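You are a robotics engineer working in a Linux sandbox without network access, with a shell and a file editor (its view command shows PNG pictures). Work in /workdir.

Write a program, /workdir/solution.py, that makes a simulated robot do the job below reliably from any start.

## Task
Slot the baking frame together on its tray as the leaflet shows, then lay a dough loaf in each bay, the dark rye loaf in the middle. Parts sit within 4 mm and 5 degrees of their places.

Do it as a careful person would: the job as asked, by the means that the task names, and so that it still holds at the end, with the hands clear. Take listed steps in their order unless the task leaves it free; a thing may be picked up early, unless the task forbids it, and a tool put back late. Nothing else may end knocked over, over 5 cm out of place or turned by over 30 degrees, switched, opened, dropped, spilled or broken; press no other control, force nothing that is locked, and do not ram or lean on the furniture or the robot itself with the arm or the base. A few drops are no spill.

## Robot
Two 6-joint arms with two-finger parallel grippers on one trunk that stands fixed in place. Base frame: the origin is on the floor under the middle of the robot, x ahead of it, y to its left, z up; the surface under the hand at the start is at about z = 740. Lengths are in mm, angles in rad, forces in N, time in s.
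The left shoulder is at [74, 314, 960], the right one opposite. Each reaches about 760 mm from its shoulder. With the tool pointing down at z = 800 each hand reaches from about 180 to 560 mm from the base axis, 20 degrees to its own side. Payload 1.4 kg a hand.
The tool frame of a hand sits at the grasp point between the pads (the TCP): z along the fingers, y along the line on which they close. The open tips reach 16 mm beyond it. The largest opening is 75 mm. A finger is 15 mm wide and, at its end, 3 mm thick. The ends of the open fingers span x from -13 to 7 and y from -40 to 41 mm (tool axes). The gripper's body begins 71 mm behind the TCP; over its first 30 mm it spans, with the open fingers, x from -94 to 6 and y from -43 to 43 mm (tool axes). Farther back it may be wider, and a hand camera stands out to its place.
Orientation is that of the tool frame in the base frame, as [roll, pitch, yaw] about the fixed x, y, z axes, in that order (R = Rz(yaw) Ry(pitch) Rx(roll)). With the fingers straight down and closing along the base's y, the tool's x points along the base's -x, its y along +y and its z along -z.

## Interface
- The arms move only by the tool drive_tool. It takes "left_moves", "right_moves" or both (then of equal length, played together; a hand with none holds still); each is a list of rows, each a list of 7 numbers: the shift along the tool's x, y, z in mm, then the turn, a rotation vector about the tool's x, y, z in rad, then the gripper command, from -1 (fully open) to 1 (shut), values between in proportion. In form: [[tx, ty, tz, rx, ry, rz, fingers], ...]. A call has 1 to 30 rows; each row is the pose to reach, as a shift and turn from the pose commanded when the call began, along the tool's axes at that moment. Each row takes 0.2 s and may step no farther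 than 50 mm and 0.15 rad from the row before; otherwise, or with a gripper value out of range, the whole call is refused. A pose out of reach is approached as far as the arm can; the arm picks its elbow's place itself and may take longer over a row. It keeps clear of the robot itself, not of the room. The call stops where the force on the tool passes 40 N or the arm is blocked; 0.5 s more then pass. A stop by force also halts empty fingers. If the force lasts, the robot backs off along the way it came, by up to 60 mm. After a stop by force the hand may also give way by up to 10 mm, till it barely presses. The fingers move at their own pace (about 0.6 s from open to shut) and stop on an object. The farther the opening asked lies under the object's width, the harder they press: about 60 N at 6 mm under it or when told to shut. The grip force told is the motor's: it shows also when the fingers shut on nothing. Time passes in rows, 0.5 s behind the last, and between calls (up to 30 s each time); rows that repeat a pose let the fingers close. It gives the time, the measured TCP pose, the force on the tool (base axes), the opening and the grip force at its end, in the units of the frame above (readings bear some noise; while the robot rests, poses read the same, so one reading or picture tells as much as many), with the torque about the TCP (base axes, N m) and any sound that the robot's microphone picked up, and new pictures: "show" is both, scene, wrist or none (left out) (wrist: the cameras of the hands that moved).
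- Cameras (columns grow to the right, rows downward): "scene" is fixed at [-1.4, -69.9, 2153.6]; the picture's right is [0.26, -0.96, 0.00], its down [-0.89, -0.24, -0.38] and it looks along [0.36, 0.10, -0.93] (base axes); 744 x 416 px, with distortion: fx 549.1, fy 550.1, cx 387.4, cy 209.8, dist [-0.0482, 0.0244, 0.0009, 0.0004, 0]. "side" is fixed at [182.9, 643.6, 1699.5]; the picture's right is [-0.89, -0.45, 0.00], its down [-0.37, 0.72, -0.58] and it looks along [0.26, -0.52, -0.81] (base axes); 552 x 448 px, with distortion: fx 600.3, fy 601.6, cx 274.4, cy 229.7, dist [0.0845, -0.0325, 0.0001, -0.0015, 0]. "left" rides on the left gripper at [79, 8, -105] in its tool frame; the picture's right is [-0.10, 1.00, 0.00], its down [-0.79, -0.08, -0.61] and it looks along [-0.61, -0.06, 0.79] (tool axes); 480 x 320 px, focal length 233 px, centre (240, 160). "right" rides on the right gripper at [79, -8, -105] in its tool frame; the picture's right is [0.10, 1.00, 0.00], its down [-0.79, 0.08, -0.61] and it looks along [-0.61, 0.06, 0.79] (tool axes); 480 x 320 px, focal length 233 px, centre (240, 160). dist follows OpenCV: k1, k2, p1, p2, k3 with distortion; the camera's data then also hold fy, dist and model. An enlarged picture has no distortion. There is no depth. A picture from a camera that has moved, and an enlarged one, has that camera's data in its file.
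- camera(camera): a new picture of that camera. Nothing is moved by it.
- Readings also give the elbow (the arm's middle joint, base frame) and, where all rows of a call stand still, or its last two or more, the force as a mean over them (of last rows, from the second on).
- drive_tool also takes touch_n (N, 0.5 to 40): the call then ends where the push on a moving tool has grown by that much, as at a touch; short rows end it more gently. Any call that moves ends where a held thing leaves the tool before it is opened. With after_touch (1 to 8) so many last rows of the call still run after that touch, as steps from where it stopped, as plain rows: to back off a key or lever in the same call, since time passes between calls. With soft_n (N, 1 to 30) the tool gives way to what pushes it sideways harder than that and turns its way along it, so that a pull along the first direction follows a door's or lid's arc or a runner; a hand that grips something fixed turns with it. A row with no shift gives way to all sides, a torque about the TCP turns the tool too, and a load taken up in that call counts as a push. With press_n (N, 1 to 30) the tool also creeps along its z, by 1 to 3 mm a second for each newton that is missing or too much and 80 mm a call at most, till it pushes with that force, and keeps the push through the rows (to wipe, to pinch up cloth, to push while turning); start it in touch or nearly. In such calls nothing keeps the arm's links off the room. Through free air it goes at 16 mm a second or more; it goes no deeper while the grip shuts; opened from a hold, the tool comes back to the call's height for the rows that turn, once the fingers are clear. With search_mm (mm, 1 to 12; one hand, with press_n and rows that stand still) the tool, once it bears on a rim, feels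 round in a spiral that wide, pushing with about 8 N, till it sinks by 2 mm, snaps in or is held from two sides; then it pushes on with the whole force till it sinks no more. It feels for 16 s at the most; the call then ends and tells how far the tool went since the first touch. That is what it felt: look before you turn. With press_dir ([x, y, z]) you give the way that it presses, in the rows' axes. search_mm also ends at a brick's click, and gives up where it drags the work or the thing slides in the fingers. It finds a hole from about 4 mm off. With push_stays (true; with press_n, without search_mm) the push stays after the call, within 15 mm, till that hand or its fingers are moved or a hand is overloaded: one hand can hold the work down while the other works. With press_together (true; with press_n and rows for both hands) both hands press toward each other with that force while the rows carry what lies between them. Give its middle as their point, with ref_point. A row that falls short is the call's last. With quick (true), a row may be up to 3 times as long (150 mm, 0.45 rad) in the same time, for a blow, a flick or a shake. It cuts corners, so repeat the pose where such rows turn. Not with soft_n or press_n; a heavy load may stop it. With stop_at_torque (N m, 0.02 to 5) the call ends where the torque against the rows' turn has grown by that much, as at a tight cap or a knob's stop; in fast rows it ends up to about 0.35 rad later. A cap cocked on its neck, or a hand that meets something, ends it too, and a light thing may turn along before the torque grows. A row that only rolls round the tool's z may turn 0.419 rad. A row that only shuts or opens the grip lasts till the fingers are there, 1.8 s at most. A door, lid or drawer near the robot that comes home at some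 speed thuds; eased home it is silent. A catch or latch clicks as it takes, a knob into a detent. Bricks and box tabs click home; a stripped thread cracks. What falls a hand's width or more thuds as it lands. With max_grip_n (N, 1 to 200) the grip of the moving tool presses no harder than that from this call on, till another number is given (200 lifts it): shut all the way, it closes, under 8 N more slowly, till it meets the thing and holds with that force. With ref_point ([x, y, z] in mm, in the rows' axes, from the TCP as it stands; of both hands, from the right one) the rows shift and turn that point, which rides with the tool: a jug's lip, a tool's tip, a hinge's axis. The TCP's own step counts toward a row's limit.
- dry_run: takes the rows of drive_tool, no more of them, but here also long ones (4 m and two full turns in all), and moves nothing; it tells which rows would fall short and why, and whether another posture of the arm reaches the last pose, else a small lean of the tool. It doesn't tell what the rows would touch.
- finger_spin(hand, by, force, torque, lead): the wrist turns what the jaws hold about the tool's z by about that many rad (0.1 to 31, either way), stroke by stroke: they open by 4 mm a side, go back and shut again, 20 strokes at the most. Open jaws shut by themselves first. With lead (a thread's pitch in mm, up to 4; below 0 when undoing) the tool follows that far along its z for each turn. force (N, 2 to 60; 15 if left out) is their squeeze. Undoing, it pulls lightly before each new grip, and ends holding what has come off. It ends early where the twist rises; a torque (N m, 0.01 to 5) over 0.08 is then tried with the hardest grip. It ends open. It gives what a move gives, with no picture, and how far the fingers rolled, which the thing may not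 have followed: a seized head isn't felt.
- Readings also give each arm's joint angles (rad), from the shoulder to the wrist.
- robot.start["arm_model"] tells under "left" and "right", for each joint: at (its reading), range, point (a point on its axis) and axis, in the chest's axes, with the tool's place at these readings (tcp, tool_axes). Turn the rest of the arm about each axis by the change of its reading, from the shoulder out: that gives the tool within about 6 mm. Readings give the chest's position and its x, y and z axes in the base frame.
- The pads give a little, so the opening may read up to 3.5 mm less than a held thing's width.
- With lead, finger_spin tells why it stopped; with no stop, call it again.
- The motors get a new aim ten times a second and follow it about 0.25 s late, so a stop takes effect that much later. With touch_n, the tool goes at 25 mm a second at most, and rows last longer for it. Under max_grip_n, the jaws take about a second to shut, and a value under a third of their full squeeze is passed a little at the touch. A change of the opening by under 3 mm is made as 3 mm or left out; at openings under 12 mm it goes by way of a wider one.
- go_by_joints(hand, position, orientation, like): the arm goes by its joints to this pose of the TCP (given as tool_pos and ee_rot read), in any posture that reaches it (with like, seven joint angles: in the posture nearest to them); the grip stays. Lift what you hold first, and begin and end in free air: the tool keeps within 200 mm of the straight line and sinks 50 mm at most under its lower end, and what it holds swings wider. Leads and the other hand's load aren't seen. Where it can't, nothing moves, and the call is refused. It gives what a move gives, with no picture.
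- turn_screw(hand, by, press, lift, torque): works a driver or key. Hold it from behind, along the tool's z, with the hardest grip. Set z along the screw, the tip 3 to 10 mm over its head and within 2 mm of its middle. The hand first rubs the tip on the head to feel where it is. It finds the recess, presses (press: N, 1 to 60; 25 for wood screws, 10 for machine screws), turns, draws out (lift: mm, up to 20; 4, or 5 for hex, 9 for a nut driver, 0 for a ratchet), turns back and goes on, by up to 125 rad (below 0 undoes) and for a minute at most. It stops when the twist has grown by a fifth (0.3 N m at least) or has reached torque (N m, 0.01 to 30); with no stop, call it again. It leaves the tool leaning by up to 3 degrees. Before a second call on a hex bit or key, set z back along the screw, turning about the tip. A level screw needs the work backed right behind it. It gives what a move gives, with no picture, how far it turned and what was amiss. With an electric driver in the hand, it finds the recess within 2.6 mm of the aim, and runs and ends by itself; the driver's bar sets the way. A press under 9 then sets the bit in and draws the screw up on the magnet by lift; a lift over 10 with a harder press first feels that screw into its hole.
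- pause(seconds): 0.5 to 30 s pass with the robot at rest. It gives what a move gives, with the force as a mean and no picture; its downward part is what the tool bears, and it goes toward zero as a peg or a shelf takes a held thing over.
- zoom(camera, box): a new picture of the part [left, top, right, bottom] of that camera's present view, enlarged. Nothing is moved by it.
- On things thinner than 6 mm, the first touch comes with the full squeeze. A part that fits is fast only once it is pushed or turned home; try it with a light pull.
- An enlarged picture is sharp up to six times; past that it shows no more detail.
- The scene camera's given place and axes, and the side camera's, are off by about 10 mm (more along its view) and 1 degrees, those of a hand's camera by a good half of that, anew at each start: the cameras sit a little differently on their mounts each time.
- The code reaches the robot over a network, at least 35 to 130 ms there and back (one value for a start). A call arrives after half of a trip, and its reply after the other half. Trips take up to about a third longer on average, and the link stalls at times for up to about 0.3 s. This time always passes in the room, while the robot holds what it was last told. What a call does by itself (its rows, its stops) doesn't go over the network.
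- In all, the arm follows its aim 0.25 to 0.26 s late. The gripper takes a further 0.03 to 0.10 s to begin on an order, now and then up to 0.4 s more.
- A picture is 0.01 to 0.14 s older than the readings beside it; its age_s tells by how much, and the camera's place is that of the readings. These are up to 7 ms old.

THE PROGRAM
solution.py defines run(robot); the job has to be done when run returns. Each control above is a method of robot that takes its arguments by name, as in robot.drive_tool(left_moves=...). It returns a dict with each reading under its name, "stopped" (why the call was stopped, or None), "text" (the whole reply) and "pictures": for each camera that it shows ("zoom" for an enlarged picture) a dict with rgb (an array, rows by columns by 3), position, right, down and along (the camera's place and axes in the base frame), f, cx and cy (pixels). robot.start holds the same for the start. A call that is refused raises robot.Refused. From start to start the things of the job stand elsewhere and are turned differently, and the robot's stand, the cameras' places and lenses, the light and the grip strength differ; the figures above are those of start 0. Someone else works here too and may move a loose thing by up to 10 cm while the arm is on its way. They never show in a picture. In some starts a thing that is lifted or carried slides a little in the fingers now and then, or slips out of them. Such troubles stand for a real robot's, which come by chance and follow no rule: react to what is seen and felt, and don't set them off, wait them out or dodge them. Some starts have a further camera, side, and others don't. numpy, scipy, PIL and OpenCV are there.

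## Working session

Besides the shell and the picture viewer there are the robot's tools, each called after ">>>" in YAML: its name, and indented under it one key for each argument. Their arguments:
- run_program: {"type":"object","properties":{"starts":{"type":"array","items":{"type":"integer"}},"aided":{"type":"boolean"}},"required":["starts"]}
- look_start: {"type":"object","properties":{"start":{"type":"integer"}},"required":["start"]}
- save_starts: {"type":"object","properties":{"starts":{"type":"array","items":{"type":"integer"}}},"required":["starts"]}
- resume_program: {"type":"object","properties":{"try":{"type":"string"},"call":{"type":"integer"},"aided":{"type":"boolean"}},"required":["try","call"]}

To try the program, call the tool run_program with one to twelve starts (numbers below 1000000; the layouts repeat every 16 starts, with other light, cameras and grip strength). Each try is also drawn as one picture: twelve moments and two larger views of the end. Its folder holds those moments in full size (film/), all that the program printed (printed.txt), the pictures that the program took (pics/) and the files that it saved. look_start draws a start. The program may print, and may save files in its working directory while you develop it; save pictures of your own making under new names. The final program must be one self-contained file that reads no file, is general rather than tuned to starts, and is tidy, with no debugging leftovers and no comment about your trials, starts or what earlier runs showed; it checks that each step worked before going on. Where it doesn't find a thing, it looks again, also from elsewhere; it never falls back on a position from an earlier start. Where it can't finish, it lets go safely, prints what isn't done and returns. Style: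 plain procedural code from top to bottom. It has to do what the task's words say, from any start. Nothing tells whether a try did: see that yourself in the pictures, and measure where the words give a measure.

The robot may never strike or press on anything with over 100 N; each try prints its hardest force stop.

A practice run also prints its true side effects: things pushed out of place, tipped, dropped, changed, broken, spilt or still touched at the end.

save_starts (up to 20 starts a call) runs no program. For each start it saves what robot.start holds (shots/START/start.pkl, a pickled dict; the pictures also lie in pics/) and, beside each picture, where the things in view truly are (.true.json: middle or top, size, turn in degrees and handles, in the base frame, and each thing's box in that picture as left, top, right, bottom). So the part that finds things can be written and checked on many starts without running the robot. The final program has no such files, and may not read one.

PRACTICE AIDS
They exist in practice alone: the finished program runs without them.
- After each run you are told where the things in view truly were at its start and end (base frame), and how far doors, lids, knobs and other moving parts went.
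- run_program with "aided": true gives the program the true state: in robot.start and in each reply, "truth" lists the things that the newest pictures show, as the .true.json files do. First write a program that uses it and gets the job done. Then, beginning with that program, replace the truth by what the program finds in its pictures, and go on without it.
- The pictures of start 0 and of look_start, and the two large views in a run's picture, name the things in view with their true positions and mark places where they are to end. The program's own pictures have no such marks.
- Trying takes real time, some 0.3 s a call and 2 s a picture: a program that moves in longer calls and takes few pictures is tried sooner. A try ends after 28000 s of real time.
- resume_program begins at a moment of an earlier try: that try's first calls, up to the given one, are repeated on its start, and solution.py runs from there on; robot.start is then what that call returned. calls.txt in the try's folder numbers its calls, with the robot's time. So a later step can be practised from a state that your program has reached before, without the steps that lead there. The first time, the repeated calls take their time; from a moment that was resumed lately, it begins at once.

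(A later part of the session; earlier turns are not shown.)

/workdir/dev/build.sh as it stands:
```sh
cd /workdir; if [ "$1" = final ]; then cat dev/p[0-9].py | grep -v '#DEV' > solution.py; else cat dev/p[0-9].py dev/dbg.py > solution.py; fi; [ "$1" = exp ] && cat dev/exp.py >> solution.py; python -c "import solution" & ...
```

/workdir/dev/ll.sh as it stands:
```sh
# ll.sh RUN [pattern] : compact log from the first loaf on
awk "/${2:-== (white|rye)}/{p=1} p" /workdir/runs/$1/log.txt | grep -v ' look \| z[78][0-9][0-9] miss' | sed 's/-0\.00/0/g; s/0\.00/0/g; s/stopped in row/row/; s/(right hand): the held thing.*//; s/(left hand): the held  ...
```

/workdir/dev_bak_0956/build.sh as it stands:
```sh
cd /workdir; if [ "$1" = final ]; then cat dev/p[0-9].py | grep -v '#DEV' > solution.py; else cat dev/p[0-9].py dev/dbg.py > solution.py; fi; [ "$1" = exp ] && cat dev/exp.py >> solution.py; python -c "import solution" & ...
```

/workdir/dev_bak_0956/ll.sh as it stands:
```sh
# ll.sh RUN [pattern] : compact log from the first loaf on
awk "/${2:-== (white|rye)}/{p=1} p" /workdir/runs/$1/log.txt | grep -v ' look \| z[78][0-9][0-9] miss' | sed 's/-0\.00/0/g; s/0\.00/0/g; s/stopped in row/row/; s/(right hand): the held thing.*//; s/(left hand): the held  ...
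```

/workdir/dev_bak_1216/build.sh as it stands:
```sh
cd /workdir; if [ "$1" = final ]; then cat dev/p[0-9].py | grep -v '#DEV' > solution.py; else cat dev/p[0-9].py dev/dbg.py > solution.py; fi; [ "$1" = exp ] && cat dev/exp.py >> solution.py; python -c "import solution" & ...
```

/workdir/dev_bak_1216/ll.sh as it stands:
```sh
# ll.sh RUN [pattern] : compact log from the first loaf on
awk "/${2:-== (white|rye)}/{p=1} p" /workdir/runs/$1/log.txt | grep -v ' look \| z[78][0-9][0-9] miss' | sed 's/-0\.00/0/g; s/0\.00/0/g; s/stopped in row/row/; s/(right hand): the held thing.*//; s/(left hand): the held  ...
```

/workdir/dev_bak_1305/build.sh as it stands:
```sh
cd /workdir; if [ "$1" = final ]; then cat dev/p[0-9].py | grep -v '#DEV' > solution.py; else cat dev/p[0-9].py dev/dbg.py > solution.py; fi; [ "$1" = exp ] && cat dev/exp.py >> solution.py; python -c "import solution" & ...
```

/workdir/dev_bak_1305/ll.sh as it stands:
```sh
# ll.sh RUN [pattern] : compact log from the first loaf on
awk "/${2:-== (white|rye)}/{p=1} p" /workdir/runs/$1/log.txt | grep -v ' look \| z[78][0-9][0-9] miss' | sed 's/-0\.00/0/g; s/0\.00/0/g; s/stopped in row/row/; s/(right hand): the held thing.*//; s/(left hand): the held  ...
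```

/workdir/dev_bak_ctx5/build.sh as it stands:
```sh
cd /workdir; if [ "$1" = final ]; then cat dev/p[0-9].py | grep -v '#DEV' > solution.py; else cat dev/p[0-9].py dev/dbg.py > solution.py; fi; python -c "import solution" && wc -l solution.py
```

>>> run_program:
  starts: [1008,1009,1010,1011,1012,1013,1014,1015,1016,1017,1018,1019]

```text
start 1008: the program ran to its end; ended at 924 s after 534 calls; force stops 0; side effects: none; picture: runs/043_start1008/film.png
truly, at the start (base frame, mm): frame baking tray middle [451.0, 9.0, 748.0], turned -95.0 degrees; long frame side middle [605.0, 34.0, 767.0], turned -92.0 degrees; long frame side middle [651.0, 73.0, 767.0], turned -88.0 degrees; frame cross board middle [465.0, 236.0, 767.0], turned 2.0 degrees; frame cross board middle [426.0, 304.0, 767.0], turned 0.0 degrees; frame cross board middle [476.0, 346.0, 767.0], turned 4.0 degrees; frame cross board middle [486.0, 422.0, 767.0], turned 18.0 degrees; rye dough loaf middle [386.0, -242.0, 771.0], turned -83.0 degrees; white dough loaf middle [543.0, -290.0, 771.0], turned 139.0 degrees; white dough loaf middle [703.0, -278.0, 759.0], turned 150.0 degrees; floured loaf board middle [515.0, -283.0, 746.0], turned -86.0 degrees
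truly, at the end (base frame, mm): frame baking tray middle [451.0, 9.0, 748.0], turned -95.0 degrees; long frame side middle [516.0, 3.0, 771.0], turned -95.0 degrees; long frame side middle [389.0, 14.0, 771.0], turned -95.0 degrees; frame cross board middle [448.0, -36.0, 772.0], turned -5.0 degrees; frame cross board middle [441.0, -122.0, 772.0], turned -5.0 degrees; frame cross board middle [456.0, 52.0, 771.0], turned -5.0 degrees; frame cross board middle [465.0, 140.0, 771.0], turned -5.0 degrees; rye dough loaf middle [450.0, 9.0, 763.0], turned -6.0 degrees; white dough loaf middle [458.0, 96.0, 763.0], turned 175.0 degrees; white dough loaf middle [441.0, -79.0, 763.0], turned 176.0 degrees
The frame is together and the loaves are in their bays.

start 1009: the program ran to its end; ended at 836 s after 508 calls; force stops 0; side effects: none; picture: runs/043_start1009/film.png
truly, at the start (base frame, mm): frame baking tray middle [383.0, -108.0, 748.0], turned 87.0 degrees; long frame side middle [520.0, -115.0, 767.0], turned -93.0 degrees; long frame side middle [574.0, -4.0, 767.0], turned -92.0 degrees; frame cross board middle [338.0, 110.0, 767.0], turned -3.0 degrees; frame cross board middle [522.0, 191.0, 767.0], turned 3.0 degrees; frame cross board middle [405.0, 241.0, 767.0], turned -4.0 degrees; frame cross board middle [452.0, 332.0, 767.0], turned 26.0 degrees; rye dough loaf middle [285.0, -390.0, 765.0], turned 112.0 degrees; white dough loaf middle [482.0, -369.0, 771.0], turned -120.0 degrees; white dough loaf middle [626.0, -378.0, 765.0], turned 159.0 degrees; floured loaf board middle [454.0, -412.0, 746.0], turned -82.0 degrees
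truly, at the end (base frame, mm): frame baking tray middle [383.0, -108.0, 748.0], turned 87.0 degrees; long frame side middle [446.0, -112.0, 771.0], turned -93.0 degrees; long frame side middle [320.0, -104.0, 771.0], turned -93.0 degrees; frame cross board middle [375.0, -240.0, 772.0], turned -3.0 degrees; frame cross board middle [386.0, -64.0, 772.0], turned -3.0 degrees; frame cross board middle [380.0, -152.0, 772.0], turned -3.0 degrees; frame cross board middle [391.0, 23.0, 772.0], turned -3.0 degrees; rye dough loaf middle [384.0, -110.0, 763.0], turned 176.0 degrees; white dough loaf middle [387.0, -22.0, 763.0], turned 176.0 degrees; white dough loaf middle [377.0, -198.0, 763.0], turned 177.0 degrees; floured loaf board middle [454.0, -412.0, 746.0], turned -82.0 degrees
The frame is together and the loaves are in their bays.

start 1010: the program ran to its end; ended at 807 s after 485 calls; force stops 0; side effects: none; picture: runs/043_start1010/film.png
truly, at the start (base frame, mm): frame baking tray middle [434.0, 6.0, 748.0], turned -87.0 degrees; long frame side middle [586.0, -40.0, 767.0], turned -96.0 degrees; long frame side middle [665.0, -44.0, 767.0], turned -77.0 degrees; frame cross board middle [525.0, 231.0, 767.0], turned -11.0 degrees; frame cross board middle [493.0, 283.0, 767.0], turned 6.0 degrees; frame cross board middle [489.0, 346.0, 767.0], turned -7.0 degrees; frame cross board middle [490.0, 427.0, 767.0], turned -22.0 degrees; rye dough loaf middle [411.0, -290.0, 771.0], turned 58.0 degrees; white dough loaf middle [530.0, -312.0, 771.0], turned -92.0 degrees; white dough loaf middle [712.0, -313.0, 759.0], turned 133.0 degrees; floured loaf board middle [530.0, -312.0, 746.0], turned -87.0 degrees
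truly, at the end (base frame, mm): frame baking tray middle [434.0, 6.0, 748.0], turned -87.0 degrees; long frame side middle [498.0, 11.0, 771.0], turned -87.0 degrees; long frame side middle [371.0, 5.0, 771.0], turned -87.0 degrees; frame cross board middle [428.0, 140.0, 771.0], turned 3.0 degrees; frame cross board middle [436.0, -36.0, 771.0], turned 3.0 degrees; frame cross board middle [441.0, -124.0, 771.0], turned 3.0 degrees; frame cross board middle [432.0, 52.0, 772.0], turned 3.0 degrees; rye dough loaf middle [432.0, 8.0, 763.0], turned 3.0 degrees; white dough loaf middle [428.0, 95.0, 763.0], turned -177.0 degrees; white dough loaf middle [437.0, -80.0, 763.0], turned -178.0 degrees
The frame is together and the loaves are in their bays.

start 1011: the program ran to its end; ended at 778 s after 467 calls; force stops 0; side effects: none; picture: runs/043_start1011/film.png
truly, at the start (base frame, mm): frame baking tray middle [378.0, -137.0, 748.0], turned -82.0 degrees; long frame side middle [543.0, -104.0, 767.0], turned -87.0 degrees; long frame side middle [610.0, -64.0, 767.0], turned -82.0 degrees; frame cross board middle [481.0, 87.0, 767.0], turned 6.0 degrees; frame cross board middle [409.0, 145.0, 767.0], turned 4.0 degrees; frame cross board middle [413.0, 195.0, 767.0], turned 5.0 degrees; frame cross board middle [522.0, 265.0, 767.0], turned -22.0 degrees; rye dough loaf middle [297.0, -505.0, 767.0], turned 124.0 degrees; white dough loaf middle [416.0, -407.0, 771.0], turned 71.0 degrees; white dough loaf middle [594.0, -387.0, 768.0], turned -34.0 degrees; floured loaf board middle [446.0, -435.0, 746.0], turned -84.0 degrees
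truly, at the end (base frame, mm): frame baking tray middle [379.0, -137.0, 748.0], turned -82.0 degrees; long frame side middle [441.0, -127.0, 771.0], turned -82.0 degrees; long frame side middle [315.0, -145.0, 771.0], turned -82.0 degrees; frame cross board middle [396.0, -266.0, 771.0], turned 8.0 degrees; frame cross board middle [384.0, -179.0, 772.0], turned 8.0 degrees; frame cross board middle [372.0, -93.0, 772.0], turned 8.0 degrees; frame cross board middle [360.0, -5.0, 771.0], turned 8.0 degrees; rye dough loaf middle [379.0, -136.0, 763.0], turned -170.0 degrees; white dough loaf middle [366.0, -49.0, 763.0], turned 8.0 degrees; white dough loaf middle [390.0, -224.0, 763.0], turned 7.0 degrees; floured loaf board middle [446.0, -435.0, 746.0], turned -84.0 degrees
The frame is together and the loaves are in their bays.

start 1012: the program ran to its end; ended at 738 s after 437 calls; force stops 0; side effects: none; picture: runs/043_start1012/film.png
truly, at the start (base frame, mm): frame baking tray middle [310.0, -40.0, 748.0], turned 86.0 degrees; long frame side middle [450.0, 12.0, 767.0], turned -92.0 degrees; long frame side middle [488.0, 128.0, 767.0], turned -89.0 degrees; frame cross board middle [250.0, 223.0, 767.0], turned 7.0 degrees; frame cross board middle [350.0, 295.0, 767.0], turned 0.0 degrees; frame cross board middle [372.0, 331.0, 767.0], turned 2.0 degrees; frame cross board middle [419.0, 402.0, 767.0], turned -20.0 degrees; rye dough loaf middle [249.0, -459.0, 766.0], turned 13.0 degrees; white dough loaf middle [354.0, -340.0, 771.0], turned -85.0 degrees; white dough loaf middle [466.0, -346.0, 771.0], turned 139.0 degrees; floured loaf board middle [354.0, -340.0, 746.0], turned -80.0 degrees; baking frame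 leaflet middle [640.0, 24.0, 873.0], turned -87.0 degrees
truly, at the end (base frame, mm): frame baking tray middle [310.0, -40.0, 748.0], turned 86.0 degrees; long frame side middle [374.0, -44.0, 771.0], turned -95.0 degrees; long frame side middle [247.0, -34.0, 771.0], turned -95.0 degrees; frame cross board middle [300.0, -171.0, 771.0], turned -5.0 degrees; frame cross board middle [307.0, -83.0, 772.0], turned -5.0 degrees; frame cross board middle [314.0, 5.0, 771.0], turned -5.0 degrees; frame cross board middle [321.0, 92.0, 771.0], turned -5.0 degrees; rye dough loaf middle [311.0, -39.0, 763.0], turned -6.0 degrees; white dough loaf middle [303.0, -127.0, 763.0], turned -4.0 degrees; white dough loaf middle [317.0, 46.0, 763.0], turned 175.0 degrees; floured loaf board middle [354.0, -340.0, 746.0], turned -80.0 degrees
The frame is together and the loaves are in their bays.

start 1013: the program ran to its end; ended at 1056 s after 648 calls; force stops 0; side effects: none; picture: runs/043_start1013/film.png
truly, at the start (base frame, mm): frame baking tray middle [415.0, -20.0, 748.0], turned -88.0 degrees; long frame side middle [549.0, -42.0, 767.0], turned -87.0 degrees; long frame side middle [629.0, -21.0, 767.0], turned -95.0 degrees; frame cross board middle [447.0, 189.0, 767.0], turned 6.0 degrees; frame cross board middle [392.0, 237.0, 767.0], turned 6.0 degrees; frame cross board middle [350.0, 284.0, 767.0], turned -6.0 degrees; frame cross board middle [588.0, 318.0, 767.0], turned 6.0 degrees; rye dough loaf middle [273.0, -378.0, 771.0], turned -68.0 degrees; white dough loaf middle [367.0, -387.0, 771.0], turned -60.0 degrees; white dough loaf middle [538.0, -321.0, 771.0], turned 61.0 degrees; floured loaf board middle [408.0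, -358.0, 746.0], turned -72.0 degrees
truly, at the end (base frame, mm): frame baking tray middle [415.0, -20.0, 748.0], turned -88.0 degrees; long frame side middle [478.0, -16.0, 771.0], turned -88.0 degrees; long frame side middle [351.0, -20.0, 771.0], turned -88.0 degrees; frame cross board middle [418.0, -149.0, 772.0], turned 2.0 degrees; frame cross board middle [416.0, -62.0, 772.0], turned 2.0 degrees; frame cross board middle [413.0, 26.0, 771.0], turned -178.0 degrees; frame cross board middle [411.0, 114.0, 771.0], turned 2.0 degrees; rye dough loaf middle [414.0, -17.0, 763.0], turned 2.0 degrees; white dough loaf middle [416.0, -105.0, 763.0], turned 2.0 degrees; white dough loaf middle [412.0, 70.0, 763.0], turned 0.0 degrees; floured loaf board middle [408.0, -358.0, 746.0], turned -72.0 degrees
The frame is together and the loaves are in their bays.

start 1014: the program ran to its end; ended at 1089 s after 392 calls; force stops 0; side effects: none; picture: runs/043_start1014/film.png
truly, at the start (base frame, mm): frame baking tray middle [464.0, -71.0, 748.0], turned -90.0 degrees; long frame side middle [609.0, -122.0, 767.0], turned -92.0 degrees; long frame side middle [647.0, -77.0, 767.0], turned -91.0 degrees; frame cross board middle [428.0, 139.0, 767.0], turned 1.0 degrees; frame cross board middle [537.0, 195.0, 767.0], turned 1.0 degrees; frame cross board middle [544.0, 252.0, 767.0], turned 5.0 degrees; frame cross board middle [533.0, 313.0, 767.0], turned 13.0 degrees; rye dough loaf middle [354.0, -498.0, 771.0], turned 105.0 degrees; white dough loaf middle [469.0, -428.0, 771.0], turned -77.0 degrees; white dough loaf middle [635.0, -387.0, 759.0], turned -76.0 degrees; floured loaf board middle [469.0, -428.0, 746.0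], turned -72.0 degrees
truly, at the end (base frame, mm): frame baking tray middle [464.0, -71.0, 748.0], turned -90.0 degrees; long frame side middle [400.0, -70.0, 771.0], turned -90.0 degrees; long frame side middle [661.0, -75.0, 746.0], turned -88.0 degrees; frame cross board middle [428.0, 139.0, 767.0], turned 1.0 degrees; frame cross board middle [537.0, 195.0, 767.0], turned 1.0 degrees; frame cross board middle [544.0, 252.0, 767.0], turned 5.0 degrees; frame cross board middle [533.0, 313.0, 767.0], turned 13.0 degrees; rye dough loaf middle [354.0, -498.0, 771.0], turned 105.0 degrees; white dough loaf middle [469.0, -428.0, 771.0], turned -77.0 degrees; white dough loaf middle [635.0, -387.0, 759.0], turned -76.0 degrees; floured loaf board middle [469.0, -428.0, 746.0], turned -72.0 degrees
Not in place: the long side -64 mm from the tray's middle; the cross board -132 mm from the tray's middle; the cross board -44 mm from the tray's middle; the cross board +44 mm from the tray's middle; the cross board +132 mm from the tray's middle; the white loaf +88 mm from the tray's middle; the rye loaf +0 mm from the tray's middle; the white loaf -88 mm from the tray's middle.

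start 1015: the program ran to its end; ended at 782 s after 461 calls; force stops 0; side effects: none; picture: runs/043_start1015/film.png
truly, at the start (base frame, mm): frame baking tray middle [373.0, -34.0, 748.0], turned 99.0 degrees; long frame side middle [548.0, -29.0, 767.0], turned -89.0 degrees; long frame side middle [592.0, 9.0, 767.0], turned -90.0 degrees; frame cross board middle [472.0, 168.0, 767.0], turned 0.0 degrees; frame cross board middle [504.0, 218.0, 767.0], turned -1.0 degrees; frame cross board middle [455.0, 285.0, 767.0], turned 3.0 degrees; frame cross board middle [408.0, 352.0, 767.0], turned -21.0 degrees; rye dough loaf middle [313.0, -433.0, 765.0], turned -123.0 degrees; white dough loaf middle [486.0, -382.0, 771.0], turned -95.0 degrees; white dough loaf middle [582.0, -447.0, 771.0], turned -79.0 degrees; floured loaf board middle [486.0, -382.0, 746.0], turned -90.0 degrees
truly, at the end (base frame, mm): frame baking tray middle [373.0, -34.0, 748.0], turned 99.0 degrees; long frame side middle [435.0, -25.0, 771.0], turned -81.0 degrees; long frame side middle [310.0, -45.0, 771.0], turned -81.0 degrees; frame cross board middle [394.0, -165.0, 771.0], turned 9.0 degrees; frame cross board middle [366.0, 9.0, 771.0], turned 9.0 degrees; frame cross board middle [380.0, -78.0, 771.0], turned 9.0 degrees; frame cross board middle [352.0, 95.0, 771.0], turned 9.0 degrees; rye dough loaf middle [373.0, -34.0, 763.0], turned -170.0 degrees; white dough loaf middle [358.0, 53.0, 763.0], turned 9.0 degrees; white dough loaf middle [386.0, -121.0, 763.0], turned 10.0 degrees; floured loaf board middle [486.0, -382.0, 746.0], turned -90.0 degrees
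The frame is together and the loaves are in their bays.

start 1016: the program ran to its end; ended at 1076 s after 606 calls; force stops 0; side effects: none; picture: runs/043_start1016/film.png
truly, at the start (base frame, mm): frame baking tray middle [410.0, 50.0, 748.0], turned -90.0 degrees; long frame side middle [549.0, 40.0, 767.0], turned -89.0 degrees; long frame side middle [584.0, 86.0, 767.0], turned -91.0 degrees; frame cross board middle [386.0, 294.0, 767.0], turned 2.0 degrees; frame cross board middle [495.0, 340.0, 767.0], turned 3.0 degrees; frame cross board middle [412.0, 379.0, 767.0], turned 0.0 degrees; frame cross board middle [355.0, 475.0, 767.0], turned 10.0 degrees; rye dough loaf middle [258.0, -139.0, 759.0], turned 81.0 degrees; white dough loaf middle [470.0, -231.0, 771.0], turned 62.0 degrees; white dough loaf middle [576.0, -321.0, 771.0], turned 127.0 degrees; floured loaf board middle [461.0, -301.0, 746.0], turned -95.0 degrees
truly, at the end (base frame, mm): frame baking tray middle [410.0, 50.0, 748.0], turned -90.0 degrees; long frame side middle [474.0, 48.0, 771.0], turned -90.0 degrees; long frame side middle [346.0, 48.0, 771.0], turned -90.0 degrees; frame cross board middle [410.0, 5.0, 772.0], turned 0.0 degrees; frame cross board middle [410.0, 92.0, 771.0], turned 0.0 degrees; frame cross board middle [410.0, -83.0, 771.0], turned 0.0 degrees; frame cross board middle [411.0, 181.0, 771.0], turned 0.0 degrees; rye dough loaf middle [410.0, 48.0, 763.0], turned 1.0 degrees; white dough loaf middle [410.0, 137.0, 763.0], turned -1.0 degrees; white dough loaf middle [409.0, -38.0, 763.0], turned -180.0 degrees; floured loaf board middle [461.0, -301.0, 746.0], turned -95.0 degrees
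The frame is together and the loaves are in their bays.

start 1017: the program ran to its end; ended at 1040 s after 631 calls; force stops 0; side effects: none; picture: runs/043_start1017/film.png
truly, at the start (base frame, mm): frame baking tray middle [492.0, 57.0, 748.0], turned -101.0 degrees; long frame side middle [659.0, 72.0, 767.0], turned -90.0 degrees; long frame side middle [704.0, 71.0, 767.0], turned -92.0 degrees; frame cross board middle [480.0, 270.0, 767.0], turned 0.0 degrees; frame cross board middle [557.0, 330.0, 767.0], turned -13.0 degrees; frame cross board middle [550.0, 382.0, 767.0], turned 3.0 degrees; frame cross board middle [469.0, 433.0, 767.0], turned 9.0 degrees; rye dough loaf middle [433.0, -232.0, 771.0], turned -126.0 degrees; white dough loaf middle [661.0, -195.0, 771.0], turned 7.0 degrees; white dough loaf middle [680.0, -320.0, 771.0], turned 17.0 degrees; floured loaf board middle [559.0, -260.0, 746.0], turned -98.0 degrees
truly, at the end (base frame, mm): frame baking tray middle [492.0, 57.0, 748.0], turned -101.0 degrees; long frame side middle [554.0, 44.0, 771.0], turned -101.0 degrees; long frame side middle [429.0, 68.0, 771.0], turned -101.0 degrees; frame cross board middle [484.0, 12.0, 771.0], turned -11.0 degrees; frame cross board middle [466.0, -74.0, 771.0], turned -11.0 degrees; frame cross board middle [516.0, 185.0, 771.0], turned -11.0 degrees; frame cross board middle [500.0, 99.0, 772.0], turned -11.0 degrees; rye dough loaf middle [492.0, 56.0, 763.0], turned 169.0 degrees; white dough loaf middle [509.0, 142.0, 763.0], turned -10.0 degrees; white dough loaf middle [474.0, -31.0, 763.0], turned -11.0 degrees
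The frame is together and the loaves are in their bays.

start 1018: the program ran to its end; ended at 685 s after 344 calls; force stops 0; side effects: frame loaf2 broken; picture: runs/043_start1018/film.png
truly, at the start (base frame, mm): frame baking tray middle [369.0, -30.0, 748.0], turned -88.0 degrees; long frame side middle [499.0, -71.0, 767.0], turned -90.0 degrees; long frame side middle [539.0, -8.0, 767.0], turned -86.0 degrees; frame cross board middle [426.0, 176.0, 767.0], turned -1.0 degrees; frame cross board middle [383.0, 236.0, 767.0], turned -2.0 degrees; frame cross board middle [316.0, 285.0, 767.0], turned 2.0 degrees; frame cross board middle [398.0, 368.0, 767.0], turned 19.0 degrees; rye dough loaf middle [286.0, -309.0, 771.0], turned 141.0 degrees; white dough loaf middle [419.0, -330.0, 771.0], turned 13.0 degrees; white dough loaf middle [482.0, -445.0, 771.0], turned 102.0 degrees; floured loaf board middle [398.0, -379.0, 746.0], turned -88.0 degrees; baking frame leaflet middle [713.0, -117.0, 873.0], turned -103.0 degrees
truly, at the end (base frame, mm): frame baking tray middle [369.0, -30.0, 748.0], turned -88.0 degrees; long frame side middle [433.0, -29.0, 771.0], turned -88.0 degrees; long frame side middle [306.0, -33.0, 771.0], turned -88.0 degrees; frame cross board middle [373.0, -163.0, 771.0], turned 2.0 degrees; frame cross board middle [368.0, 13.0, 771.0], turned 2.0 degrees; frame cross board middle [370.0, -75.0, 772.0], turned 2.0 degrees; frame cross board middle [365.0, 101.0, 771.0], turned 2.0 degrees; rye dough loaf middle [369.0, -32.0, 763.0], turned -178.0 degrees; white dough loaf middle [366.0, 55.0, 763.0], turned 2.0 degrees; white dough loaf middle [372.0, -119.0, 763.0], turned -178.0 degrees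; floured loaf board middle [397.0, -379.0, 746.0], turned -88.0 degrees
The frame is together and the loaves are in their bays.

start 1019: the program ran to its end; ended at 857 s after 531 calls; force stops 0; side effects: none; picture: runs/043_start1019/film.png
truly, at the start (base frame, mm): frame baking tray middle [307.0, -78.0, 748.0], turned -93.0 degrees; long frame side middle [473.0, -95.0, 767.0], turned -81.0 degrees; long frame side middle [543.0, -47.0, 767.0], turned -89.0 degrees; frame cross board middle [304.0, 168.0, 767.0], turned 15.0 degrees; frame cross board middle [365.0, 231.0, 767.0], turned -9.0 degrees; frame cross board middle [341.0, 297.0, 767.0], turned -2.0 degrees; frame cross board middle [279.0, 385.0, 767.0], turned 37.0 degrees; rye dough loaf middle [162.0, -447.0, 759.0], turned 2.0 degrees; white dough loaf middle [309.0, -290.0, 766.0], turned -174.0 degrees; white dough loaf middle [447.0, -437.0, 771.0], turned 55.0 degrees; floured loaf board middle [344.0, -388.0, 746.0], turned -83.0 degrees
truly, at the end (base frame, mm): frame baking tray middle [307.0, -78.0, 748.0], turned -93.0 degrees; long frame side middle [370.0, -80.0, 771.0], turned -93.0 degrees; long frame side middle [243.0, -74.0, 771.0], turned -93.0 degrees; frame cross board middle [299.0, -208.0, 772.0], turned -3.0 degrees; frame cross board middle [309.0, -33.0, 771.0], turned -2.0 degrees; frame cross board middle [304.0, -121.0, 772.0], turned -3.0 degrees; frame cross board middle [314.0, 55.0, 771.0], turned -2.0 degrees; rye dough loaf middle [308.0, -79.0, 763.0], turned -3.0 degrees; white dough loaf middle [312.0, 10.0, 763.0], turned 178.0 degrees; white dough loaf middle [303.0, -165.0, 763.0], turned -2.0 degrees; floured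 loaf board middle [344.0, -387.0, 746.0], turned -83.0 degrees
The frame is together and the loaves are in their bays.
```

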